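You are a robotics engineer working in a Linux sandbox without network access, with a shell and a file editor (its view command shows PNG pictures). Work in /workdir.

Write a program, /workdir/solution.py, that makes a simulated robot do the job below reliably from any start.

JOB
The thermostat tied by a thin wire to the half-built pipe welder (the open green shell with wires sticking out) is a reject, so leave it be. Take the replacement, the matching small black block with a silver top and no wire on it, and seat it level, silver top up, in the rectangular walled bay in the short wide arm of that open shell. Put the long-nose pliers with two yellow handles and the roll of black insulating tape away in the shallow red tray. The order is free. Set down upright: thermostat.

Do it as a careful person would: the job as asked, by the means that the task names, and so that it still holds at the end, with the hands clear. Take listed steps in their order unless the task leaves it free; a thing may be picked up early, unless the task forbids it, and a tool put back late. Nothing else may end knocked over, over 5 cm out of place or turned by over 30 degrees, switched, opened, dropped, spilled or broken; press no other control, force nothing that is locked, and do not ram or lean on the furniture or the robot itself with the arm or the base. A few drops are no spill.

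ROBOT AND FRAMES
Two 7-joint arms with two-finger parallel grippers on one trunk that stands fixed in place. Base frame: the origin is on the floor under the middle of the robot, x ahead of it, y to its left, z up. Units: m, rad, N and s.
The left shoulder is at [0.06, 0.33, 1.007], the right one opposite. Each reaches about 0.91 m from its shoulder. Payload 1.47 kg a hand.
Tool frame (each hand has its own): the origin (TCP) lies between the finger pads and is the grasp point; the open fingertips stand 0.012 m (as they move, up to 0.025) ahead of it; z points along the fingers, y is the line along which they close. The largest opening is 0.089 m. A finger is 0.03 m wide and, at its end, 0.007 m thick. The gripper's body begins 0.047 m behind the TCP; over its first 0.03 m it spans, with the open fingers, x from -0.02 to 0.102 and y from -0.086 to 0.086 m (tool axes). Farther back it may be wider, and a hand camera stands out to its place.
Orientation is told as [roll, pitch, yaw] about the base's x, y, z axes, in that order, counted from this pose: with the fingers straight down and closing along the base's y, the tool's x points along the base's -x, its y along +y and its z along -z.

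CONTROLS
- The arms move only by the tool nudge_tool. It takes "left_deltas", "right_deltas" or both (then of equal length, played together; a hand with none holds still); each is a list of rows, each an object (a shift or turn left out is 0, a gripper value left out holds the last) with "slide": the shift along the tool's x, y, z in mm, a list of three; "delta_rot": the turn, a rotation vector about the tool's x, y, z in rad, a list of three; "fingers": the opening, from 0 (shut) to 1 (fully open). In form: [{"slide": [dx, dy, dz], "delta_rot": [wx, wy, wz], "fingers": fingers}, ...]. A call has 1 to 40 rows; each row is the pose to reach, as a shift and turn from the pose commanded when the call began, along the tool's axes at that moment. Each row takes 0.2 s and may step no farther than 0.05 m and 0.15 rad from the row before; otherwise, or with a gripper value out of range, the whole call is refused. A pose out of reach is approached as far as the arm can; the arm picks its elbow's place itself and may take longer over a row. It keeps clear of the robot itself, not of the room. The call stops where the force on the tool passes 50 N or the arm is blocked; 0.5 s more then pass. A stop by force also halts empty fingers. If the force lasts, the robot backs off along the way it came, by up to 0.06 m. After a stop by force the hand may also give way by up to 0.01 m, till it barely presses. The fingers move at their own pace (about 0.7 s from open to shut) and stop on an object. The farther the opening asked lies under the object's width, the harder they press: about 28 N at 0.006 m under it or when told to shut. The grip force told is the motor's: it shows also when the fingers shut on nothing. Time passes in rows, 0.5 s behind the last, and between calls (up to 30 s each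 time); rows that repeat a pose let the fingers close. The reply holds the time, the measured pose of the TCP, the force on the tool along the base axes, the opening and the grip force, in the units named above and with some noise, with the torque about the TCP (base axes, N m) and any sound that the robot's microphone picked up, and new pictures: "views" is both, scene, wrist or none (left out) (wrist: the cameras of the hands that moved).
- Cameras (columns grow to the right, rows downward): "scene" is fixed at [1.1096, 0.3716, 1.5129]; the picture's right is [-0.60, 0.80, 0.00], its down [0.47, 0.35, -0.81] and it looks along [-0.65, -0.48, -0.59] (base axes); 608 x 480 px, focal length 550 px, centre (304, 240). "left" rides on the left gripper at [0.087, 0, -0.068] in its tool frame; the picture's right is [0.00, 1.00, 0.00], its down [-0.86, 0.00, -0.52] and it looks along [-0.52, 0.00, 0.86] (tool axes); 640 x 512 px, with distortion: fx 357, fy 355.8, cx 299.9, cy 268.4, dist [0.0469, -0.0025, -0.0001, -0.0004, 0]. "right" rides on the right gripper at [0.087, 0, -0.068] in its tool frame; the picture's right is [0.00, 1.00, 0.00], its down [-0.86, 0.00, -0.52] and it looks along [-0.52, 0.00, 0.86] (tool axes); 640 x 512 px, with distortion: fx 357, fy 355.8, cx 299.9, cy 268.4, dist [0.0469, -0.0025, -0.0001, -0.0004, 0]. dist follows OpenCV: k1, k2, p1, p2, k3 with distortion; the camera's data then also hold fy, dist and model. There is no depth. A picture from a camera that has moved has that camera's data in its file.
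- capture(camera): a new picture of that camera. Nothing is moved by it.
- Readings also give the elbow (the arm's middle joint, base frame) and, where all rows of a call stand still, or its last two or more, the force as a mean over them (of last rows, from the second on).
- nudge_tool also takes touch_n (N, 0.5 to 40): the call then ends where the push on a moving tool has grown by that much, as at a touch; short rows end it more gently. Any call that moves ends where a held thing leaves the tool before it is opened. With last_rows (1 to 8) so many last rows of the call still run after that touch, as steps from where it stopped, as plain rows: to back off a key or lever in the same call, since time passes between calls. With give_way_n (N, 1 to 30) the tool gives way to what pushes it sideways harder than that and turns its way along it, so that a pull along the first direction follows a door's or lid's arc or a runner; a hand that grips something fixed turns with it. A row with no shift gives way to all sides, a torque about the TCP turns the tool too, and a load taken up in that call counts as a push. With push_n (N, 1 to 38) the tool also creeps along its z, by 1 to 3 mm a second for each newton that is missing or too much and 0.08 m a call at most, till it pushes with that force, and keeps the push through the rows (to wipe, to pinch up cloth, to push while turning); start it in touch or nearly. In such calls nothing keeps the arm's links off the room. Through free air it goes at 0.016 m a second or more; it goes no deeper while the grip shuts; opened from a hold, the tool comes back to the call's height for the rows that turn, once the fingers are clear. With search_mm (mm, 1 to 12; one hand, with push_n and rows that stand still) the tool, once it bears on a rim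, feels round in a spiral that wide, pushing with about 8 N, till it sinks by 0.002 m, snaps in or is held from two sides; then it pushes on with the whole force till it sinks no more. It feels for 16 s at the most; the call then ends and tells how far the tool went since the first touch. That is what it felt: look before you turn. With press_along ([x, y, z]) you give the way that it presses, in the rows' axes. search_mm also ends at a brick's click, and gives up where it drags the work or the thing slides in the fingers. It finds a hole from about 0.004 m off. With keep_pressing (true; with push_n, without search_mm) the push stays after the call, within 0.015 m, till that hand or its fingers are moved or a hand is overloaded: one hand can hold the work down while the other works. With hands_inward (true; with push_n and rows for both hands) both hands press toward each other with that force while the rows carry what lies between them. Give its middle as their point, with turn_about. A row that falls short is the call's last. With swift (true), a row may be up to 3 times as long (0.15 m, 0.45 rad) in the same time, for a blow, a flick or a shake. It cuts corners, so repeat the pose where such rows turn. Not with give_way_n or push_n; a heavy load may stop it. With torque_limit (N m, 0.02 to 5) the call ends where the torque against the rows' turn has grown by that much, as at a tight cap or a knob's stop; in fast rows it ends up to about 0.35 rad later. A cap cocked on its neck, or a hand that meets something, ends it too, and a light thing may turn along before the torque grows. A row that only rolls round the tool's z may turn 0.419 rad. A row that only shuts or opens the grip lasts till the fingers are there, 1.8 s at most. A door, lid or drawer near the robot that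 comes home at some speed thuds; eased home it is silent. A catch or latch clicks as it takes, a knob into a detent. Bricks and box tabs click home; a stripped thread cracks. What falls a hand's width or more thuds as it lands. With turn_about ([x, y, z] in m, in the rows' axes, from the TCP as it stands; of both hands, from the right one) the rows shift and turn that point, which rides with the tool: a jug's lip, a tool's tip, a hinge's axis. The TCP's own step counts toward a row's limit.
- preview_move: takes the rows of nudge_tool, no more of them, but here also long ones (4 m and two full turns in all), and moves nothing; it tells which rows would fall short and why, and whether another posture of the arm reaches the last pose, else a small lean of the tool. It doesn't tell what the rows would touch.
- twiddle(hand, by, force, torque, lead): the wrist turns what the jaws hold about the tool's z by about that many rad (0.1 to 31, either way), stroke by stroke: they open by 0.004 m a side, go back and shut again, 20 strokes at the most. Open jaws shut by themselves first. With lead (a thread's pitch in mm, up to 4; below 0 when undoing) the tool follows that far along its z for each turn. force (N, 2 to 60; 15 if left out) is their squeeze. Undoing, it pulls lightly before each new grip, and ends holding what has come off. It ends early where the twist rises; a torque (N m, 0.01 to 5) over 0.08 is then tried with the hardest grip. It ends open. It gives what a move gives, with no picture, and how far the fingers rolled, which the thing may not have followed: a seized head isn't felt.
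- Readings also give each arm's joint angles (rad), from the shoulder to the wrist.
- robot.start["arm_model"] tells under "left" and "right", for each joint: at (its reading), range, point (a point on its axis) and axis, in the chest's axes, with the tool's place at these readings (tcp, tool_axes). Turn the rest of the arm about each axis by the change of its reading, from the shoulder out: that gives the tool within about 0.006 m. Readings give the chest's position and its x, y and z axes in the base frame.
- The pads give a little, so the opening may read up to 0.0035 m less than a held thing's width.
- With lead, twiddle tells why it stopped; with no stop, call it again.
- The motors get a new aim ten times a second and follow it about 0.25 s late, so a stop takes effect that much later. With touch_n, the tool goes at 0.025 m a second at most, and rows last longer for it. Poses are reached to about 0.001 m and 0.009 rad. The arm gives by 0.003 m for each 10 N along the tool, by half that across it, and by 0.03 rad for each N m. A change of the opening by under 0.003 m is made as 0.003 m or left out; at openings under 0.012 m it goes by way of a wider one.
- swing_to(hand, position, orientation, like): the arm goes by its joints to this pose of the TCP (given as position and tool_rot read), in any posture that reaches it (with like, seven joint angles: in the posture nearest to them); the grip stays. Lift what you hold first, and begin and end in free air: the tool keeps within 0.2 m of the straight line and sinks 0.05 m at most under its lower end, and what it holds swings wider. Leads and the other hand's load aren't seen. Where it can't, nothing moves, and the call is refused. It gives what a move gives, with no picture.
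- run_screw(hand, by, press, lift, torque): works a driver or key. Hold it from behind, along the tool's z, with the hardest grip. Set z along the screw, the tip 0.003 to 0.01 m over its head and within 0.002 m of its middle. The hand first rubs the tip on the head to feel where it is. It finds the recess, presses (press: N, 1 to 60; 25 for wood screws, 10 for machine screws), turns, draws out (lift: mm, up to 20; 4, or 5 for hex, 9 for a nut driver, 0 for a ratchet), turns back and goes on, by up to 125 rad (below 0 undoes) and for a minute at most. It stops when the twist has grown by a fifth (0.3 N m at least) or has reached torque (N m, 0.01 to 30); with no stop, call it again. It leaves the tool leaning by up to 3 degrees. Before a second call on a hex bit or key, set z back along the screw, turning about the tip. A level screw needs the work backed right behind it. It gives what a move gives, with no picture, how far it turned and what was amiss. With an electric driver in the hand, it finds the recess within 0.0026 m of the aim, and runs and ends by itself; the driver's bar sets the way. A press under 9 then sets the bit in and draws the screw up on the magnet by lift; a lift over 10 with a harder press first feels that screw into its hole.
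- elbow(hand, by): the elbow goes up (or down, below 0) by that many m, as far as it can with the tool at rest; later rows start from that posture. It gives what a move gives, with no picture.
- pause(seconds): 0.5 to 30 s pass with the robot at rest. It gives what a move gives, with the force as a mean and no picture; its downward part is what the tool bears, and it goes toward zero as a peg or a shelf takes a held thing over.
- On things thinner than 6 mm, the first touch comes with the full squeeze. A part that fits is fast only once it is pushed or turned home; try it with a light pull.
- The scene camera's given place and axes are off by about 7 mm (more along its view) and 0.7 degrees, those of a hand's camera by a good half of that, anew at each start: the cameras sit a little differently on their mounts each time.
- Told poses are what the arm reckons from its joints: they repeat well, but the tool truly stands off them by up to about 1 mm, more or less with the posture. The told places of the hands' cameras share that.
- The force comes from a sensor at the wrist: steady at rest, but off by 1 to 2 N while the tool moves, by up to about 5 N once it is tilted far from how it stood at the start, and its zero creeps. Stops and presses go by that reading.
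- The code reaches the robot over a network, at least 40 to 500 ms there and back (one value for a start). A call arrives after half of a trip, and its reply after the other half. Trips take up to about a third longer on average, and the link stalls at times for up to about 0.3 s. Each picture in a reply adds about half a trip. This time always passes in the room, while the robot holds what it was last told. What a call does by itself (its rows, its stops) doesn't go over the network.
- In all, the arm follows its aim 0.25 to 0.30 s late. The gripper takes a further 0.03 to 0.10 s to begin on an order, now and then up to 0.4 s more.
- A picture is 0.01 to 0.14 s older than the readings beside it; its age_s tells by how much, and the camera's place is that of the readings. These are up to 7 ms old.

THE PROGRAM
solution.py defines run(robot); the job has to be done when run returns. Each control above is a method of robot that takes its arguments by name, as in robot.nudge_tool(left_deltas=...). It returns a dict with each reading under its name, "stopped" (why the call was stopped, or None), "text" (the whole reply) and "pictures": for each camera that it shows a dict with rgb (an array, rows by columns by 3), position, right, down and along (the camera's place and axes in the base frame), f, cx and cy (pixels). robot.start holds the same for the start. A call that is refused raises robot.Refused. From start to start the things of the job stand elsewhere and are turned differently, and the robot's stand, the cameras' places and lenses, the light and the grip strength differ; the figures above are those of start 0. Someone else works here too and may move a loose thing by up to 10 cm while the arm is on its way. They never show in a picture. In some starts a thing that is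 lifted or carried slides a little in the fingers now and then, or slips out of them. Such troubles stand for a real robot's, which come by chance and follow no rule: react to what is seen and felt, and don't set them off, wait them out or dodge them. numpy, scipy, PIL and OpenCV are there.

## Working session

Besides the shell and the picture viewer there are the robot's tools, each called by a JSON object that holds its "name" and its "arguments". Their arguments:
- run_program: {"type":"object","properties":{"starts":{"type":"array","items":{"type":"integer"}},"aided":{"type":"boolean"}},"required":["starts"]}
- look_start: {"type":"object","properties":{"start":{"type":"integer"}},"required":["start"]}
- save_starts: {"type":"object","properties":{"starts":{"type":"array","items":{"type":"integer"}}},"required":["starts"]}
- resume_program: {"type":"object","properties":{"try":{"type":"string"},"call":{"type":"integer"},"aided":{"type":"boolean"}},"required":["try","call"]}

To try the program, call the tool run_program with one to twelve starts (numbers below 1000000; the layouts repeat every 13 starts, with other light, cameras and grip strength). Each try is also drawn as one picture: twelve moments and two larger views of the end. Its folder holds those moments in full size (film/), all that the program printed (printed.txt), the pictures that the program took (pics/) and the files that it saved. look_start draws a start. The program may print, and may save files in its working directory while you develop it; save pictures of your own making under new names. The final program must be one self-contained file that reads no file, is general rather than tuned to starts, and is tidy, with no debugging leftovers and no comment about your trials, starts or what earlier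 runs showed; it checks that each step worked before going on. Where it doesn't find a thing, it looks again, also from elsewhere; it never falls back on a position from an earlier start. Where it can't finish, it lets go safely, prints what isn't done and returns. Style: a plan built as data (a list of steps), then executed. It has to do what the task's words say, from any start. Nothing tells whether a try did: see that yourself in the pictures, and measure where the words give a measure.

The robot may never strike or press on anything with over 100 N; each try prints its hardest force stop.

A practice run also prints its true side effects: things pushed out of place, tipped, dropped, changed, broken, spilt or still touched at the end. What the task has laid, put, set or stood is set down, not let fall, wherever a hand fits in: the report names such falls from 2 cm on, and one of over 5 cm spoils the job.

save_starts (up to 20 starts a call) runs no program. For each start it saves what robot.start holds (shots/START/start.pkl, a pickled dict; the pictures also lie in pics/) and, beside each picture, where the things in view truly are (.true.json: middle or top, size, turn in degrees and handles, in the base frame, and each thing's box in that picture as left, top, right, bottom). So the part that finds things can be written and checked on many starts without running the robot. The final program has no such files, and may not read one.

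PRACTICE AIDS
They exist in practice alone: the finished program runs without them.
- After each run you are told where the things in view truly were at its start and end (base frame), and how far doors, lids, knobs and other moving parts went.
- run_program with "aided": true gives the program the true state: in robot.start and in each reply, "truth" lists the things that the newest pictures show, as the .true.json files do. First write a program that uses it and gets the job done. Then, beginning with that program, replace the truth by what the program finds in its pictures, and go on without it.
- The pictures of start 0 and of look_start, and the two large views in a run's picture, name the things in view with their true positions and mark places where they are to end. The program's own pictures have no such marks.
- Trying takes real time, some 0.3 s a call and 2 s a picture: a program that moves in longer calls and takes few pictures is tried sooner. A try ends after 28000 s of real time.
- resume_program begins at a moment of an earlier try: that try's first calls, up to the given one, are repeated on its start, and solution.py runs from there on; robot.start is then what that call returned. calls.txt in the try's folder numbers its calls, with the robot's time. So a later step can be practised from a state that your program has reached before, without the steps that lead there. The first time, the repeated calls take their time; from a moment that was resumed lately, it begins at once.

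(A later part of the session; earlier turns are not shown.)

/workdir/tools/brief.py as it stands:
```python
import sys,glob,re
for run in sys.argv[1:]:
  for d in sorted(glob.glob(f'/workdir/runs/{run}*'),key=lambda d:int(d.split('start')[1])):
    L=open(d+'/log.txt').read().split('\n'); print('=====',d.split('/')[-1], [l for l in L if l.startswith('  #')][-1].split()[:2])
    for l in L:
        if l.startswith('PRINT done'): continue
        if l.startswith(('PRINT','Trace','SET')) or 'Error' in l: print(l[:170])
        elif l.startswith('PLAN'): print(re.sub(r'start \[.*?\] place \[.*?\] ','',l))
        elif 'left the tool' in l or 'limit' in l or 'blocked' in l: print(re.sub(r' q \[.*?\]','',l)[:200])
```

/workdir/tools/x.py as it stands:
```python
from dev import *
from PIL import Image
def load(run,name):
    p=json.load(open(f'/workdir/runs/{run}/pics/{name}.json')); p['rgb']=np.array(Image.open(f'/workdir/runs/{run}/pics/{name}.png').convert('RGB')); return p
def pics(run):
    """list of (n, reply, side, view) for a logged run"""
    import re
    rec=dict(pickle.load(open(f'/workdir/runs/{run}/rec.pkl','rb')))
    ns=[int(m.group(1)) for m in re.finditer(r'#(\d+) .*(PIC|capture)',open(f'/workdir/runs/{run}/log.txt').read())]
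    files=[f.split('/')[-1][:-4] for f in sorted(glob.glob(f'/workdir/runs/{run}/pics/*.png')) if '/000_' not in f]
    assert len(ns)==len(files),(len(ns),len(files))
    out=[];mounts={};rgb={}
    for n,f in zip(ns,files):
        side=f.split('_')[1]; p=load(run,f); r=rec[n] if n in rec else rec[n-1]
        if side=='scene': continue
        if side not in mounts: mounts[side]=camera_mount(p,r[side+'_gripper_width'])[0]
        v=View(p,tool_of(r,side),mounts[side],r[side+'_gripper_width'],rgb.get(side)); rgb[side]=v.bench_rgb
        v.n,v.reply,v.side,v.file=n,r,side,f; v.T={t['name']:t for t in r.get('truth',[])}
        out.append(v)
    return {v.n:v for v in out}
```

```bash
cd /workdir; python tools/brief.py 021 | cut -c1-150 | grep -v 'PLAN.*tape\|DOWN tape' ; grep -h 'held thermostat' runs/021_start{24,30,38}/log.txt | cut -c1-170
```

```text
===== 021_start24 ['#148', '450.9']
PLAN thermostat left Bay cost 3.1 pads [ 0.  0. 26.] open 16 lean 0 gaps pick 62.3 place 3.0 body 2.0 2.2s
SET DOWN thermostat off [-0.5  0.1 -3.4  2.8 -0.4 -0.5] tips 18.1
SET DOWN thermostat off [ 0.1  0.2  3.4  2.8 -0.4 -0.5] tips 21.5
PLAN pliers right Tray cost 2.9 pads [-62.    0.    4.5] open 61 lean 21 gaps pick 5.0 place 11.0 body 5.0 2.4s
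SET DOWN pliers off [-0.1 -0.3 -0.9  1.8 -2.2  1.9] tips 1.1
PRINT put the long-nose pliers in the red tray: the pliers is sliding out of the fingers; looking again
PLAN pliers right Tray cost 2.8 pads [-62.    0.    4.5] open 61 lean 14 gaps pick 7.0 place 8.0 body 5.0 6.0s
  #64 180.1 nudge r n=8 [0.7319, -0.1198, 0.8692] w 0.0 22.6 F [-0.5, -0.1, 1.2] el 1.1711  PIC stopped in row 3 (right hand): the held thing left the
PRINT put the long-nose pliers in the red tray: the right arm stopped in row 3 (right hand): the held thing left the tool; the commanded pose is now t
PRINT put the long-nose pliers in the red tray: the pliers is nowhere to be seen
PRINT put the long-nose pliers in the red tray: the pliers is nowhere to be seen
PRINT put the long-nose pliers in the red tray: the pliers is nowhere to be seen
PRINT put the long-nose pliers in the red tray: the pliers is nowhere to be seen
PRINT NOT DONE: put the long-nose pliers in the red tray
===== 021_start27 ['#86', '297.5']
PLAN thermostat left Bay cost 3.4 pads [ 0.  0. 26.] open 16 lean 0 gaps pick 34.1 place 2.8 body 2.2 1.8s
SET DOWN thermostat off [ 0.1  0.  -3.6  3.   3.4 -1.2] tips 16.0
SET DOWN thermostat off [ 0.1  0.8  2.9  3.   3.4 -1.2] tips 18.9
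PLAN pliers right Tray cost 5.1 pads [-62.    0.    4.5] open 61 lean 14 gaps pick 74.8 place 8.8 body 3.0 3.6s
  #48 147.8 nudge r n=13 [0.7849, -0.2183, 0.8742] w 0.0 23.1 F [0.5, 1.0, -0.5] el 1.1341  PIC stopped in row 13 (right hand): the held thing left th
PRINT put the long-nose pliers in the red tray: the right arm stopped in row 13 (right hand): the held thing left the tool; the commanded pose is now 
PRINT put the long-nose pliers in the red tray: there is no way to move the pliers
PRINT put the long-nose pliers in the red tray: there is no way to move the pliers
PRINT put the long-nose pliers in the red tray: there is no way to move the pliers
PRINT NOT DONE: put the long-nose pliers in the red tray
===== 021_start28 ['#68', '232.9']
PLAN thermostat left Bay cost 3.0 pads [ 0.  0. 26.] open 16 lean 0 gaps pick 42.3 place 3.0 body 2.0 2.5s
SET DOWN thermostat off [ 0.2  1.  -3.1  0.4 -0.1 -0.3] tips 17.7
SET DOWN thermostat off [-0.1  0.9  3.4  0.4 -0.1 -0.3] tips 21.1
PLAN pliers right Tray cost 7.6 pads [-72.    0.    4.5] open 61 lean 7 gaps pick 31.9 place 6.6 body 2.0 2.9s
SET DOWN pliers off [ 0.5 -0.   6.9  3.9 -1.4  4.1] tips 7.5
===== 021_start30 ['#111', '309.1']
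PLAN thermostat left Bay cost 4.0 pads [ 0.  0. 26.] open 16 lean 0 gaps pick 26.1 place 2.8 body 2.0 1.9s
SET DOWN thermostat off [ 0.1  0.7 -1.7  3.1 -1.4 -6.4] tips 17.1
SET DOWN thermostat off [-0.   0.9  3.5  1.1 -1.5  2.5] tips 20.6
SET DOWN thermostat off [-0.1  0.5 -1.9  0.9 -5.2  1.2] tips 16.7
SET DOWN thermostat off [ 0.1 -0.   3.3 -3.2  6.5  3.2] tips 20.2
SET DOWN thermostat off [ 0.7  0.2 -1.9 -0.5 -2.6 -4.3] tips 16.7
SET DOWN thermostat off [ 0.9  1.1  3.5 -0.2 -4.5 -4.3] tips 20.2
SET DOWN thermostat off [-0.6  0.2  3.3  0.2  1.8  4.3] tips 16.7
PRINT seat the spare thermostat in the shell's bay: the thermostat does not go down into its place; looking again
PLAN thermostat left Bay cost 4.0 pads [ 0.  0. 26.] open 16 lean 0 gaps pick 18.5 place 2.8 body 2.0 2.5s
  #46 121.7 nudge l n=14 [0.6417, 0.13, 0.8837] w 0.0 22.8 F [-0.4, -0.3, 0.0] el 1.2209  PIC stopped in row 6 (left hand): the held thing left the to
PRINT seat the spare thermostat in the shell's bay: the left arm stopped in row 6 (left hand): the held thing left the tool; the commanded pose is now
PLAN thermostat left Bay cost 3.4 pads [ 0.  0. 26.] open 16 lean 0 gaps pick 58.1 place 2.8 body 2.0 8.4s
SET DOWN thermostat off [ 0.1  0.2 -3.4  2.9  2.   5.2] tips 18.1
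SET DOWN thermostat off [ 0.1  0.8  3.5  2.8 -0.1 -3.7] tips 21.6
PLAN pliers right Tray cost 6.0 pads [-62.    0.    4.5] open 61 lean 21 gaps pick 53.0 place 14.8 body 2.0 3.1s
SET DOWN pliers off [ 0.1 -0.4  0.1 -2.   0.6  0.5] tips 2.2
===== 021_start38 ['#89', '246.0']
PLAN thermostat right Bench cost 7.6 pads [ 0.  0. 26.] open 16 lean 0 gaps pick 10.0 place 17.9 body 15.0 1.7s
SET DOWN thermostat off [-0.1  0.5 -0.1  3.5  3.5  0.1] tips 20.7
PLAN thermostat left Bay cost 3.2 pads [ 0.  0. 26.] open 16 lean 0 gaps pick 15.7 place 2.8 body 2.0 2.3s
SET DOWN thermostat off [ 0.4  0.1 -3.5  2.   0.9  2.4] tips 17.4
SET DOWN thermostat off [ 0.   0.1  3.3 -0.   2.9  2.4] tips 20.7
SET DOWN thermostat off [ 0.1  0.4 -3.4  5.7 -0.5  0.3] tips 17.2
SET DOWN thermostat off [ 0.4  0.9  3.6 -0.3 -3.5 -1.7] tips 20.8
PLAN pliers right Tray cost 8.2 pads [-62.    0.    4.5] open 61 lean 27 gaps pick 83.3 place 6.4 body 4.4 8.0s
SET DOWN pliers off [ 0.2  1.1 -0.6  5.5  3.4  2.8] tips 0.7
===== 021_start90 ['#82', '243.6']
PLAN thermostat right Bench cost 7.5 pads [ 0.  0. 26.] open 16 lean 0 gaps pick 9.8 place 20.8 body 18.0 1.9s
SET DOWN thermostat off [0.2 0.7 0.1 1.4 4.2 0.6] tips 20.8
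PLAN thermostat left Bay cost 3.2 pads [ 0.  0. 26.] open 16 lean 0 gaps pick 18.3 place 2.8 body 2.0 3.8s
SET DOWN thermostat off [-0.   0.7 -3.2  2.7  3.8  3.3] tips 18.3
SET DOWN thermostat off [ 0.5  0.8  3.   3.5 -5.3 -5.7] tips 21.1
PLAN pliers right Tray cost 7.8 pads [-62.    0.    4.5] open 61 lean 27 gaps pick 84.2 place 6.4 body 5.2 2.8s
SET DOWN pliers off [-0.2  0.4 -0.8  1.5  0.7 -0.1] tips 0.5
    held thermostat support 0.88 moved [ -0.   -0.1  -0.5  -0.6  28.7 -87.1] at [ 637.3   10.8  837.7    1.6 -116.8] 0.0s TRUE [0.637, 0.009, 0.853] yaw -118.0 tilt 0 [0.
    held thermostat support 0.81 moved [ -0.    0.1   0.3  -0.  -30.2 -33.2] at [615.3 223.5 838.7   1.7 -74.7] 0.1s TRUE [0.616, 0.223, 0.854] yaw -74.0 tilt 2 [0.838, 0
    held thermostat support 0.60 moved [ -0.1   0.3  -3.    0.2  73.6 -41.7] at [632.4 230.7 802.7   4.2 -75.6] 0.1s TRUE [0.633, 0.228, 0.817] yaw -73.0 tilt 0 [0.802, 0
    held thermostat support 0.86 moved [-0.1 -0.3  1.1  0.4 37.1  7.7] at [ 660.3   30.2  839.1    2.  -105.8] 0.1s TRUE [0.66, 0.03, 0.853] yaw 73.0 tilt 0 [0.837, 0.868
    held thermostat support 0.88 moved [ -0.1   0.2   0.    0.2 -25.3 -73.6] at [615.9 274.7 838.2   1.2 -77.4] 0.1s TRUE [0.616, 0.276, 0.852] yaw 102.0 tilt 2 [0.836, 0
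    held thermostat support 0.69 moved [  0.1   0.1  -1.8   0.3 248.1  -9. ] at [631.4 286.  804.6  14.1 -73.6] 0.0s TRUE [0.632, 0.281, 0.817] yaw 106.0 tilt 0 [0.802, 0
    held thermostat support 0.84 moved [  -0.2   -0.1    0.     0.5 -239.7  -10.2] at [633.5 280.1 847.4   0.4 -74.2] 0.1s TRUE [0.633, 0.281, 0.861] yaw 106.0 tilt 0 [0.
    held thermostat support 0.88 moved [-0.  -0.  -0.   0.2 -0.7 -3.4] at [615.1 275.4 847.8   0.3 -73.6] 0.0s TRUE [0.615, 0.276, 0.861] yaw 107.0 tilt 0 [0.846, 0.877]
    held thermostat support 0.68 moved [  0.1  -0.2  -1.9  -0.5 249.6  -7.4] at [633.7 286.  804.5  14.6 -72. ] 0.1s TRUE [0.636, 0.281, 0.817] yaw 108.0 tilt 0 [0.802, 0
    held thermostat support 0.84 moved [  -0.2    0.1   -0.1    0.5 -245.1  -32.5] at [635.7 280.8 847.6   0.7 -73.8] 0.1s TRUE [0.635, 0.281, 0.861] yaw 104.0 tilt 0 [0.
    held thermostat support 0.81 moved [ -0.    0.3   0.1   1.1  -2.6 -31.4] at [615.6 275.  848.4   0.5 -75.1] 0.1s TRUE [0.615, 0.276, 0.862] yaw 104.0 tilt 1 [0.846, 0
    held thermostat support 0.62 moved [  0.    0.2  -3.3   0.1 442.  -77.8] at [634.  289.6 804.9  25.  -75. ] 0.1s TRUE [0.636, 0.28, 0.817] yaw 101.0 tilt 0 [0.802, 0.
    held thermostat support 0.91 moved [ 0.  -0.1 -0.6  1.1 24.   4.3] at [ 658.5   22.3  837.6    1.4 -107.3] 0.1s TRUE [0.658, 0.021, 0.853] yaw 72.0 tilt 0 [0.837, 0.8
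    held thermostat support 0.91 moved [ 0.1 -0.  -0.7  0.9 26.2  3.7] at [ 649.5   79.8  837.5    1.3 -110.4] 0.1s TRUE [0.649, 0.079, 0.853] yaw 69.0 tilt 0 [0.837, 0.8
    held thermostat support 0.81 moved [  0.2  -0.2   0.2   0.  -27.7  -3.4] at [619.6 273.6 838.6   1.6 -71.6] 0.1s TRUE [0.619, 0.274, 0.853] yaw 108.0 tilt 1 [0.838, 0
    held thermostat support 0.64 moved [  0.    0.3  -4.1   0.2 317.7  -9. ] at [634.8 287.8 803.   18.1 -72. ] 0.1s TRUE [0.637, 0.28, 0.817] yaw 108.0 tilt 0 [0.802, 0.
    held thermostat support 0.93 moved [-0.2 -0.1  0.2 -0.6 13.6  5.7] at [630.7   6.2 838.9   0.7 -14.1] 0.1s TRUE [0.631, 0.007, 0.853] yaw 166.0 tilt 0 [0.838, 0.869]
    held thermostat support 0.91 moved [  0.1   0.1  -0.2  -0.2 -16.9  -4.6] at [614.5 222.5 838.3   1.  -73.1] 0.1s TRUE [0.614, 0.223, 0.853] yaw 107.0 tilt 1 [0.838, 0
    held thermostat support 0.70 moved [  0.    0.3  -4.    0.1 419.3   6.4] at [630.  239.  804.3  24.1 -72.7] 0.1s TRUE [0.633, 0.229, 0.817] yaw 107.0 tilt 0 [0.802, 0
    held thermostat support 0.89 moved [  -0.3   -0.5    0.9   -1.  -423.1   -5.5] at [632.8 228.4 846.9   0.2 -73.1] 0.1s TRUE [0.633, 0.229, 0.861] yaw 107.0 tilt 0 [0.
    held thermostat support 0.86 moved [-0.1  0.3 -0.1  0.3  7.8  2. ] at [615.  224.  848.1   0.4 -73.1] 0.1s TRUE [0.615, 0.224, 0.863] yaw 107.0 tilt 0 [0.847, 0.878]
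    held thermostat support 0.72 moved [  0.   -0.3  -3.9  -0.1 376.2   5.1] at [633.2 238.4 804.2  21.3 -71.8] 0.1s TRUE [0.636, 0.23, 0.817] yaw 108.0 tilt 0 [0.802, 0.
```

```bash
cd /workdir; grep -v 'spot\|LOCATED\|refit' runs/021_start24/log.txt | sed 's/ q \[.*\] el [0-9.]*//' | awk '/PLAN pliers/{p=1} p' | head -32 | cut -c1-190; grep 'pliers' runs/021_start24/log.txt | awk '/left the tool/{p=1} p' | head -12 | cut -c1-200;  grep -v 'spot\|refit' runs/021_start27/log.txt | sed 's/ q \[.*\] el [0-9.]*//' | awk '/PLAN pliers/{p=1} p' | head -20 | cut -c1-190; cd tools; python - <<'EOF'
from x import *
a=pics('021_start24'); b=pics('021_start27')
ims=[a[min(a,key=lambda k:abs(k-n))].rgb for n in (66,68)]+[b[min(b,key=lambda k:abs(k-n))].rgb for n in (51,52)]
cv2.imwrite('../view/a.png',np.vstack([np.hstack(ims[:2]),np.hstack(ims[2:])])[:,:,::-1])
EOF
```

```text
PLAN pliers right Tray cost 2.9 pads [-62.    0.    4.5] open 61 lean 21 start [764.3 -84.1 800.    0.    3.8] place [ 839.5 -148.1  801.5    0.7   31.2] gaps pick 5.0 place 11.0 body 5.0 2.
  #41 131.9 nudge r n=5 [0.6949, -0.0889, 0.8823] w 0.0611 0.0 F [0.0, -0.1, 0.2]  PIC 
  #42 133.2 nudge r n=2 [0.7033, -0.088, 0.8583] w 0.0611 0.0 F [-0.3, 0.4, 0.0]   
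  #43 135.1 nudge r n=6 [0.7038, -0.0885, 0.8288] w 0.0611 0.1 F [0.0, 0.0, 0.0] touch  
  #44 136.8 nudge r n=7 [0.7037, -0.0882, 0.8251] w 0.0611 0.3 F [-0.2, -0.1, 0.6] touch  stopped in row 5 (right hand): the force on the tool changed by as much as was asked; the commanded 
  #45 137.8 nudge r n=1 [0.7029, -0.0888, 0.8271] w 0.0611 0.0 F [0.2, 0.0, 0.0]   
  #46 139.7 nudge r n=1 [0.7029, -0.0879, 0.8288] w 0.0307 27.1 F [-1.2, 1.3, 3.2]    heard: thud
  #47 141.9 nudge r n=7 [0.7024, -0.088, 0.8688] w 0.0307 27.4 F [-0.1, 0.1, -1.2]  PIC 
    held pliers support 0.74 moved [ 0.5  0.  -2.5  0.  52.6 -6.6] at [763.8 -84.4 834.4   3.    3.3] 0.1s TRUE [0.74, -0.08, 0.845] yaw -169.0 tilt 0 [0.768, -0.084, 0.84]
  #48 143.3 nudge r n=2 [0.7024, -0.0878, 0.8723] w 0.0307 27.3 F [-0.1, 0.1, -1.5]  PIC 
  #49 144.3 nudge r n=1 [0.7009, -0.0881, 0.8695] w 0.0307 27.2 F [-0.4, 0.0, -1.0]   
  #50 146.7 nudge r n=8 [0.701, -0.0888, 0.8385] w 0.0307 27.6 F [-0.3, 0.0, -1.4] touch  
  #51 148.6 nudge r n=6 [0.7009, -0.0888, 0.8302] w 0.0307 28.0 F [-0.1, 0.5, -1.0] touch  
SET DOWN pliers off [-0.1 -0.3 -0.9  1.8 -2.2  1.9] tips 1.1
  #52 149.8 nudge r n=1 [0.7009, -0.0887, 0.8304] w 0.0504 0.0 F [-0.1, 0.5, -0.1]   
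PRINT put the long-nose pliers in the red tray: the pliers is sliding out of the fingers; looking again
  #53 151.3 nudge r n=4 [0.7014, -0.0885, 0.8847] w 0.0504 0.1 F [-0.2, 0.1, -0.2]   
  #54 153.1 nudge r n=5 [0.7603, -0.179, 0.9958] w 0.0356 0.0 F [0.1, 0.2, 0.2]  PIC 
  #55 155.6 nudge r n=5 [0.6688, -0.1063, 0.9655] w 0.0356 0.1 F [0.2, 0.1, 0.2]  PIC 
  #56 157.3 nudge r n=3 [0.6728, -0.1666, 0.9656] w 0.0356 0.0 F [-0.3, 0.2, 0.0]  PIC 
    aslant pliers support 0.92 at [765.2 -84.6 800.6   1.8   3.5] 3.6s TRUE [0.739, -0.078, 0.805] yaw -176.0 tilt 0 [0.766, -0.084, 0.8]
PLAN pliers right Tray cost 2.8 pads [-62.    0.    4.5] open 61 lean 14 start [765.3 -84.3 800.    0.    3.7] place [ 837.5 -150.4  801.8    0.7   33.2] gaps pick 7.0 place 8.0 body 5.0 6.0
  #57 169.2 nudge r n=5 [0.6988, -0.0887, 0.8818] w 0.0603 0.1 F [-0.2, 0.2, 0.0]  PIC 
  #58 170.5 nudge r n=2 [0.7045, -0.0876, 0.8582] w 0.0603 0.1 F [-0.1, 0.3, 0.2]   
  #59 172.6 nudge r n=7 [0.705, -0.0879, 0.8276] w 0.0603 0.1 F [-0.2, 0.1, 0.1] touch  
  #60 174.2 nudge r n=6 [0.7049, -0.088, 0.8241] w 0.0608 0.0 F [-0.1, 0.5, 0.6] touch  stopped in row 5 (right hand): the force on the tool changed by as much as was asked; the commanded po
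  #61 175.2 nudge r n=1 [0.7046, -0.087, 0.8264] w 0.0603 0.1 F [-0.4, 0.5, 0.3]   
  #62 176.5 nudge r n=1 [0.7048, -0.0874, 0.828] w 0.0312 28.4 F [0.2, 1.4, 3.2]    heard: thud
  #63 178.7 nudge r n=7 [0.7046, -0.0881, 0.8674] w 0.0312 27.9 F [-0.3, -0.2, -1.4]  PIC 
    held pliers support 0.73 moved [ -0.    0.1  -1.5  -0.   26.1 -10.9] at [765.  -84.9 836.2   1.7   2.9] 0.1s TRUE [0.741, -0.081, 0.844] yaw -170.0 tilt 0 [0.768, -0.085, 0.84]
  #64 180.1 nudge r n=8 [0.7319, -0.1198, 0.8692] w 0.0 22.6 F [-0.5, -0.1, 1.2]  PIC stopped in row 3 (right hand): the held thing left the tool; the commanded pose is now the measured one
PRINT put the long-nose pliers in the red tray: the right arm stopped in row 3 (right hand): the held thing left the tool; the commanded pose is now the measured one; looking again
PRINT put the long-nose pliers in the red tray: the right arm stopped in row 3 (right hand): the held thing left the tool; the commanded pose is now the measured one; looking again
    spot pliers r=0.012 0.1s
    spot pliers r=0.03 0.1s
    spot pliers r=0.13 0.3s
    spot pliers r=0.2 0.6s
    spot pliers r=0.25 0.7s
    spot pliers r=0.25 0.5s
    spot pliers r=0.25 0.7s
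    spot pliers r=0.25 0.5s
    spot pliers r=0.25 0.5s 0.65*0.34 [761.7 -64.5 800.    0.   32. ]
    spot pliers r=0.03 0.2s
    spot pliers r=0.25 0.5s 0.98*0.56 [775.  -84.3 800.    0.1  35.9]
PLAN pliers right Tray cost 5.1 pads [-62.    0.    4.5] open 61 lean 14 start [667.9 -85.1 799.9   0.1   2.5] place [ 818.9 -170.7  802.2    2.2   56.4] gaps pick 74.8 place 8.8 body 3.0 3.
  #41 133.4 nudge r n=5 [0.6011, -0.0881, 0.8822] w 0.0608 0.0 F [0.2, 0.6, -0.3]  PIC 
  #42 134.8 nudge r n=2 [0.6067, -0.088, 0.8575] w 0.0608 0.0 F [0.2, 0.4, -0.6]   
  #43 137.0 nudge r n=7 [0.6066, -0.0875, 0.8268] w 0.0608 0.0 F [0.0, 0.1, -0.8] touch  
  #44 139.0 nudge r n=6 [0.607, -0.0879, 0.8229] w 0.0608 0.0 F [-0.5, 0.2, 0.2] touch  stopped in row 6 (right hand): the force on the tool changed by as much as was asked; the commanded po
  #45 140.1 nudge r n=1 [0.6059, -0.0879, 0.8251] w 0.0608 0.0 F [0.0, 0.1, -0.6]   
  #46 142.0 nudge r n=1 [0.6067, -0.0885, 0.8267] w 0.0308 27.9 F [-1.2, -1.3, 3.2]    heard: thud
  #47 144.3 nudge r n=7 [0.6066, -0.0885, 0.8693] w 0.0308 28.0 F [0.0, 0.1, -2.2]  PIC 
    held pliers support 0.76 moved [ 0.   0.1 -2.3 -0.2 29.9  3. ] at [667.7 -86.3 838.1   1.4   2.1] 0.1s TRUE [0.644, -0.082, 0.847] yaw -171.0 tilt 0 [0.671, -0.086, 0.842]
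  #48 147.8 nudge r n=13 [0.7849, -0.2183, 0.8742] w 0.0 23.1 F [0.5, 1.0, -0.5]  PIC stopped in row 13 (right hand): the held thing left the tool; the commanded pose is now the measured one
PRINT put the long-nose pliers in the red tray: the right arm stopped in row 13 (right hand): the held thing left the tool; the commanded pose is now the measured one; looking again
  #49 149.0 nudge r n=1 [0.7843, -0.2181, 0.8843] w 0.0 22.7 F [0.2, 0.4, -1.2]   
  #50 151.4 nudge r n=8 [0.7414, -0.2007, 0.996] w 0.036 0.1 F [0.0, 0.5, -0.7]  PIC 
LOCATED tray [ 799.9 -188.6  800.8    2.3   -0.7] TRUE [0.8, -0.188, 0.818] yaw -1.0 tilt 2 [0.8, 0.836]
  #51 153.4 nudge r n=2 [0.7376, -0.2116, 0.965] w 0.036 0.1 F [-0.2, 0.5, -0.7]  PIC 
  #52 155.0 nudge r n=3 [0.6979, -0.1663, 0.9638] w 0.036 0.0 F [0.2, 0.6, -0.7]  PIC 
    aslant pliers support 0.77 at [ 813.4 -159.   813.2   40.1   41.1] 4.2s TRUE [0.794, -0.172, 0.825] yaw -139.0 tilt 39 [0.815, -0.159, 0.813]
LOCATED pliers [ 813.4 -159.   813.2   40.1   41.1] TRUE [0.794, -0.172, 0.825] yaw -139.0 tilt 39 [0.815, -0.159, 0.813]
TROUBLE in choose there is no way to move the pliers
PRINT put the long-nose pliers in the red tray: there is no way to move the pliers[ WARN:0@9.972] global loadsave.cpp:1063 imwrite_ Unsupported depth image for selected encoder is fallbacked to CV_8U.
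```

View /workdir/view/a.png

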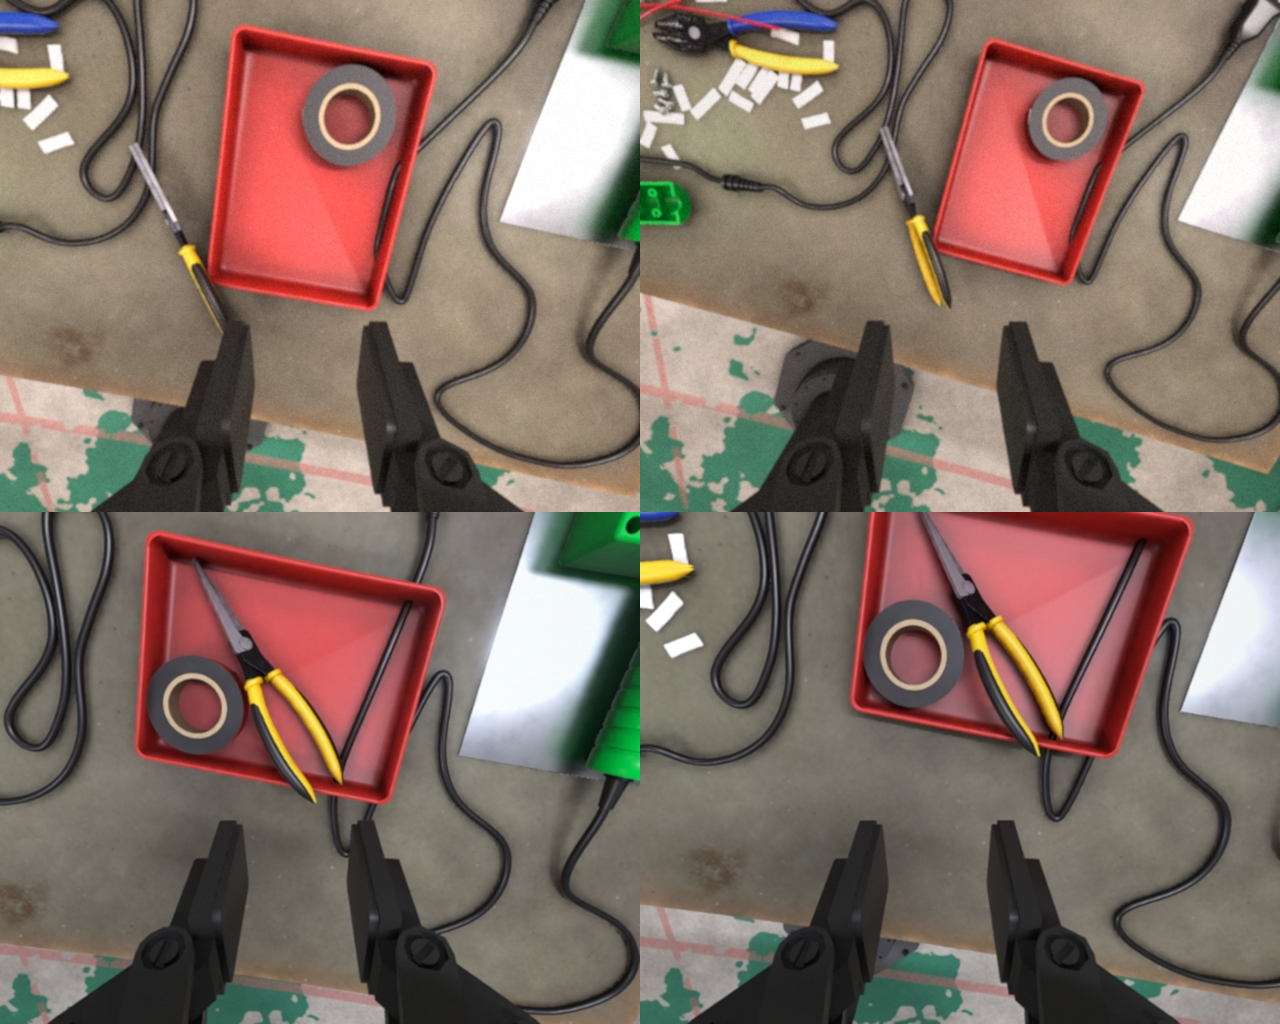

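```bash
cd /workdir; ls; wc -l src/*.py; cat build.sh; cat src/10_geometry.py src/20_views.py
```

```text
__pycache__
build.sh
pics
runs
shots
solution.py
src
src_v1
src_v2
start0
tools
view
   97 src/10_geometry.py
  210 src/20_views.py
  284 src/30_things.py
   27 src/40_calibration.py
  143 src/50_hand.py
  281 src/60_planning.py
  334 src/70_job.py
 1376 total
#!/bin/sh
cd /workdir
if [ "$1" = final ]; then cat src/*.py > solution.py; else cat src/*.py tools/tail.py > solution.py; fi
python -m py_compile solution.py && wc -l solution.py
"""Seat the spare thermostat in the pipe welder's bay; put pliers and tape in the red tray.

Things are found by matching their shapes in the hand cameras' pictures. Grasps and places
are chosen by checking the gripper's shape and the arm's reach against what was seen.
Lengths are in m and angles in rad; a pose is a 4 x 4 matrix in the base frame.
"""
from collections import Counter
from dataclasses import dataclass
from itertools import product

import cv2
import numpy as np
from scipy.spatial.transform import Rotation

MM = 0.001
BENCH = 0.800                               # height of the bench top
UP = np.array([0.0, 0.0, 1.0])


class Trouble(Exception):
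    """A step did not work; the text says why."""


# ---------------------------------------------------------------- poses

def turn(vector):
    return Rotation.from_rotvec(vector).as_matrix()


def pose(position=(0, 0, 0), rotation=None):
    matrix = np.tile(np.eye(4), (*np.shape(position)[:-1], 1, 1))
    matrix[..., :3, 3] = position
    if rotation is not None:
        matrix[..., :3, :3] = rotation
    return matrix


def flat_pose(x, y, z, yaw):
    return pose((x, y, z), turn(yaw * UP))


def shifted(matrix, shift):
    return pose(matrix[:3, 3] + shift, matrix[:3, :3])


def moved(matrix, points):
    return np.asarray(points) @ matrix[:3, :3].T + matrix[:3, 3]


def placed(poses, points):
    """The points as they lie at each of the poses."""
    return points @ np.swapaxes(poses[..., :3, :3], -1, -2) + poses[..., None, :3, 3]


def inverse(matrix):
    return np.linalg.inv(matrix)


def nudged(matrix, change):
    """A pose shifted and turned about its own origin, along its own axes."""
    return matrix @ pose(change[..., :3], turn(change[..., 3:]))


def difference(start, end):
    """The shift and turn that nudge one pose into the other."""
    offset = inverse(start) @ end
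    return np.r_[offset[:3, 3], Rotation.from_matrix(offset[:3, :3]).as_rotvec()]


def heading(matrix):
    return np.arctan2(matrix[1, 0], matrix[0, 0])


def tilt(matrix):
    return np.arccos(np.clip(matrix[2, 2], -1, 1))


def on_bench(matrix):
    return flat_pose(*matrix[:2, 3], BENCH, heading(matrix))


def apart(a, b):
    """Distance between two poses as seen from above."""
    return np.linalg.norm(a[:2, 3] - b[:2, 3])


def wrapped(angle, period=2 * np.pi):
    return (angle + period / 2) % period - period / 2


def unit(vectors):
    return vectors / (np.linalg.norm(vectors, axis=-1, keepdims=True) + 1e-12)


def bearing(angle):
    return np.array([np.cos(angle), np.sin(angle), 0.0])


# ---------------------------------------------------------------- pictures

FULL_OPENING = 0.0888
CAMERA_DIP = np.radians(31.2)
CAMERA_ON_TOOL = pose((0.087, 0, -0.068), np.array([
    [0, -np.cos(CAMERA_DIP), -np.sin(CAMERA_DIP)],
    [1, 0, 0],
    [0, -np.sin(CAMERA_DIP), np.cos(CAMERA_DIP)]]))


def fingertip(opening):
    """How far the fingertips stand ahead of the TCP; they ride on swinging links."""
    return np.sqrt(0.055 ** 2 - (opening / 2 - 0.009) ** 2) - 0.030


def sample(image, pixels):
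    """A picture's values at a two-dimensional array of pixels."""
    pixels = np.nan_to_num(pixels).clip(-1e4, 1e4).astype(np.float32)
    return cv2.remap(image, pixels[..., 0], pixels[..., 1], cv2.INTER_LINEAR,
                     borderMode=cv2.BORDER_REPLICATE)


def blur(image, sigma):
    return cv2.GaussianBlur(image, (0, 0), sigma)


def ramp(values, zero, one):
    return np.clip((values - zero) / (one - zero), 0, 1)


class View:
    """A hand camera's picture, taken with the tool at `tool`; `mount` is the camera's pose on the tool."""

    def __init__(self, picture, tool, mount=CAMERA_ON_TOOL, opening=None, bench_rgb=None):
        self.rgb = picture["rgb"].astype(np.float32)
        self.focal = np.array([picture["f"], picture.get("fy", picture["f"])])
        self.centre = np.array([picture["cx"], picture["cy"]])
        self.radial = np.array(picture.get("dist", (0, 0)))[:2]
        self.tool, self.camera = tool, tool @ mount
        self.eye = self.camera[:3, 3]
        self.clear = np.zeros(self.rgb.shape[:2], np.float32)
        self.clear[3:-3, 3:-3] = 1
        if opening is not None:
            self.hide_fingers(opening)
        self.bench_rgb = self.commonest_colour() if bench_rgb is None else bench_rgb
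        self.colours = {}

    def commonest_colour(self):
        """The bench's colour: the median of the dull pixels over the work area."""
        points = np.mgrid[0.6:0.95:0.005, -0.45:0.3:0.005, BENCH:BENCH:1j].reshape(3, -1).T
        colours = sample(self.rgb, self.pixels(points)[None])[0] + 8
        dull = self.shows(points) & (colours.max(axis=1) < 1.7 * colours.min(axis=1))
        return np.median(colours[dull] if dull.any() else colours, axis=0)

    def hide_fingers(self, opening):
        tip, half = fingertip(opening), opening / 2
        for side in (1, -1):
            corners = [(x, side * (half + y), tip + z) for x in (-0.016, 0.016) for y, z in
                       ((0, 0), (0.008, 0), (0.014, -0.008), (0.024, -0.05), (-0.004, -0.06))]
            self.hide(moved(self.tool, corners))

    def hide(self, points):
        """Leave out the part of the picture that lies behind these points."""
        cv2.fillConvexPoly(self.clear, cv2.convexHull(self.pixels(points).astype(np.int32)), 0)

    def pixels(self, points):
        local = (np.asarray(points) - self.eye) @ self.camera[:3, :3]
        ray = local[..., :2] / np.maximum(local[..., 2:], 1e-3)
        square = np.minimum(np.sum(ray * ray, axis=-1, keepdims=True), 4.0)
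        return self.centre + self.focal * ray * (1 + square * (self.radial[0] + square * self.radial[1]))

    def shows(self, points):
        return sample(self.clear, self.pixels(points).reshape(1, -1, 2))[0] > 0.99

    def scale(self, point):
        """Pixels per mm at a point."""
        return self.focal[0] * MM / max((point - self.eye) @ self.camera[:3, 2], 0.03)

    def channel(self, name):
        """A mix of the picture's colours in which one material stands out bright."""
        red, green, blue = cv2.split(self.rgb)
        return {"grey": lambda: (red + green + blue) / 3,
                "steel": lambda: 2 * blue - np.maximum(red, green),
                "green": lambda: green - 0.5 * np.maximum(red, blue),
                "yellow": lambda: np.minimum(red, green) - blue,
                "red": lambda: 200 * (red - green) / (red + green + 30)}[name]()

    def colour(self, name):
        """How much each pixel looks like a material, from 0 to 1; "not ..." gives the rest."""
        if name.startswith("not "):
            return 1 - self.colour(name[4:])
        if name not in self.colours:
            red, green, blue = cv2.split(np.log((blur(self.rgb, 0.7) + 8) / self.bench_rgb))
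            rosy, cool, light = red - green, blue - (red + green) / 2, (red + green + blue) / 3
            self.colours[name] = {
                "red": lambda: ramp(rosy, 0.25, 0.45) * ramp(blue - green, -0.4, -0.2),
                "yellow": lambda: ramp(cool, -0.3, -0.55) * ramp(np.abs(rosy), 0.45, 0.3),
                "green": lambda: ramp(rosy, -0.4, -0.7) * ramp(blue - green, -0.25, -0.45),
                "steel": lambda: ramp(cool, 0.04, 0.11) * ramp(light, -0.6, -0.3) * ramp(np.abs(rosy), 0.4, 0.25),
                "black": lambda: ramp(cool, 0.04, 0.12) * ramp(light, 0.5, 0.25),
                "card": lambda: ramp(light, -0.25, 0.05) * ramp(np.abs(cool + 0.07), 0.2, 0.12),
                "bench": lambda: ramp(np.abs(cool + 0.1), 0.26, 0.18) * ramp(np.abs(light + 0.1), 0.6, 0.4)
                * ramp(np.abs(rosy), 0.35, 0.2)}[name]()
        return self.colours[name]


# ---------------------------------------------------------------- fitting outlines to a picture

RISE, FALL, STEP, RIDGE = range(4)          # what the picture does across a line, going outward


def line(start, end, outward, kind, spacing=1.5):
    """Samples along a straight edge given in mm: rows of point, tangent, outward, kind."""
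    start, end = np.array(start, float), np.array(end, float)
    count = max(2, int(np.linalg.norm(end - start) / spacing) + 1)
    rest = np.r_[unit(end - start), outward, kind]
    return np.c_[np.linspace(start, end, count) * MM, np.tile(rest, (count, 1))]


def circle(x, y, z, radius, kind, count=16):
    angles = np.linspace(0, 2 * np.pi, count, endpoint=False)
    outward = np.c_[np.cos(angles), np.sin(angles), np.zeros(count)]
    return np.c_[(radius * outward + (x, y, z)) * MM, np.cross(UP, outward), outward, np.full(count, kind)]


def project_outline(view, outline, where):
    """Pixels of an outline's samples, with unit tangents and outward normals."""
    points = outline[:, :3]
    pixels = view.pixels(moved(where, points))
    tangent = unit(view.pixels(moved(where, points + 1e-4 * outline[:, 3:6])) - pixels)
    outward = view.pixels(moved(where, points + 1e-4 * outline[:, 6:9])) - pixels
    normal = tangent[:, ::-1] * (1, -1)
    return pixels, tangent, normal * np.sign(np.sum(normal * outward, axis=1, keepdims=True))


def edge_response(image, pixels, tangent, normal, kinds, reach, ridge):
    """How well each sample's kind of edge shows at each offset along its normal."""
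    pad = int(round(2 * max(ridge, 1.0)))
    steps = np.arange(-2 * reach - pad, 2 * reach + pad + 1) / 2
    across = pixels[:, None] + steps[:, None] * normal[:, None]
    profile = sum(sample(image, across + k * tangent[:, None]) for k in (-1.2, 0, 1.2)) / 3
    middle = np.arange(pad, len(steps) - pad)
    rise = profile[:, middle + 2] - profile[:, middle - 2]
    sides = profile[:, middle + pad], profile[:, middle - pad]
    crest = profile[:, middle] - 0.5 * (sides[0] + sides[1]) - 0.15 * np.abs(sides[0] - sides[1])
    response = np.choose(kinds[:, None], [rise, -rise, np.abs(rise), crest])
    return steps[middle], response


def find_edges(image, pixels, tangent, normal, kinds, reach, ridge):
    """Offset (px) of the best edge near each sample, and its strength."""
    steps, response = edge_response(image, pixels, tangent, normal, kinds, reach, ridge)
    best = np.argmax(response * np.exp(-0.5 * (steps / reach) ** 2), axis=1)
    rows, inner = np.arange(len(best)), best.clip(1, len(steps) - 2)
    before, peak, after = (response[rows, inner + k] for k in (-1, 0, 1))
    fraction = np.clip(0.5 * (before - after) / np.minimum(before - 2 * peak + after, -1e-6), -1, 1)
    return steps[inner] + 0.5 * fraction, np.where(best == inner, peak, 0)


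def fit_outline(shots, start, prior, spread, reaches, contrast, ridge=2.0, least=0.7):
    """Move an outline from `start` onto the edges in `shots`: triples of view, image and outline.

    `spread` says how far each of the six coordinates may stray from `prior`. Gives the pose
    and the support: the share of the visible outline that lies on an edge of that contrast.
    No less than the share `least` of the outline counts as visible.
    """
    def misses(x):
        where = nudged(prior, x * spread)
        return np.concatenate([np.sum((view.pixels(moved(where, points)) - targets) * normal, axis=1)
                               for view, points, targets, normal in matches])

    spread = np.array(spread, float)
    change = difference(prior, start) / spread
    for reach in reaches:
        matches, trust, count = [], [], 0
        for view, image, outline in shots:
            pixels, tangent, normal = project_outline(view, outline, nudged(prior, change * spread))
            offsets, strength = find_edges(image, pixels, tangent, normal, outline[:, 9].astype(int), reach, ridge)
            visible = sample(view.clear, pixels[None])[0] > 0.99
            used = visible & (strength > contrast)
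            matches.append((view, outline[used, :3], (pixels + offsets[:, None] * normal)[used], normal[used]))
            trust = np.r_[trust, np.minimum(strength[used] / (3 * contrast), 1)]
            count += max(visible.sum(), least * len(outline))
        for _ in range(5):
            miss = misses(change)
            slope = np.array([(misses(change + 0.01 * axis) - miss) / 0.01 for axis in np.eye(6)])
            weighted = slope * trust / (1 + (miss / max(0.6, reach / 3)) ** 2)
            change = change - np.linalg.solve(weighted @ slope.T + np.eye(6), weighted @ miss + change)
    return nudged(prior, change * spread), np.sum(ramp(misses(change) ** 2, 4, 0.1)) / count


def ranked(shots, poses, contrast, width):
    """The poses, first those at which the outline shows best; `width` is that of its edges."""
    scores = 0
    for view, image, outline in shots:
        inward, middle, outward = (view.pixels(placed(poses, outline[:, :3] + across * outline[:, 6:9]))
                                   for across in (-width, 0, width))
        inner, outer = sample(image, inward), sample(image, outward)
        crest = sample(image, middle) - np.maximum(outer, inner)
        response = np.choose(outline[:, 9].astype(int), [outer - inner, inner - outer, np.abs(outer - inner), crest])
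        scores = scores + np.sum(np.tanh(response / contrast) * sample(view.clear, middle), axis=1)
    return poses[np.argsort(-scores)]


def poses_around(where, spans, step, turns=((0, 0, 0),)):
    """A pose shifted over a grid along its own axes, with each of the turns."""
    ticks = [np.arange(-round(span / step), round(span / step) + 1) * step for span in spans]
    shifts = np.stack(np.meshgrid(*ticks), axis=-1).reshape(-1, 3)
    return nudged(where, np.hstack([np.tile(shifts, (len(turns), 1)), np.repeat(turns, len(shifts), axis=0)]))
```

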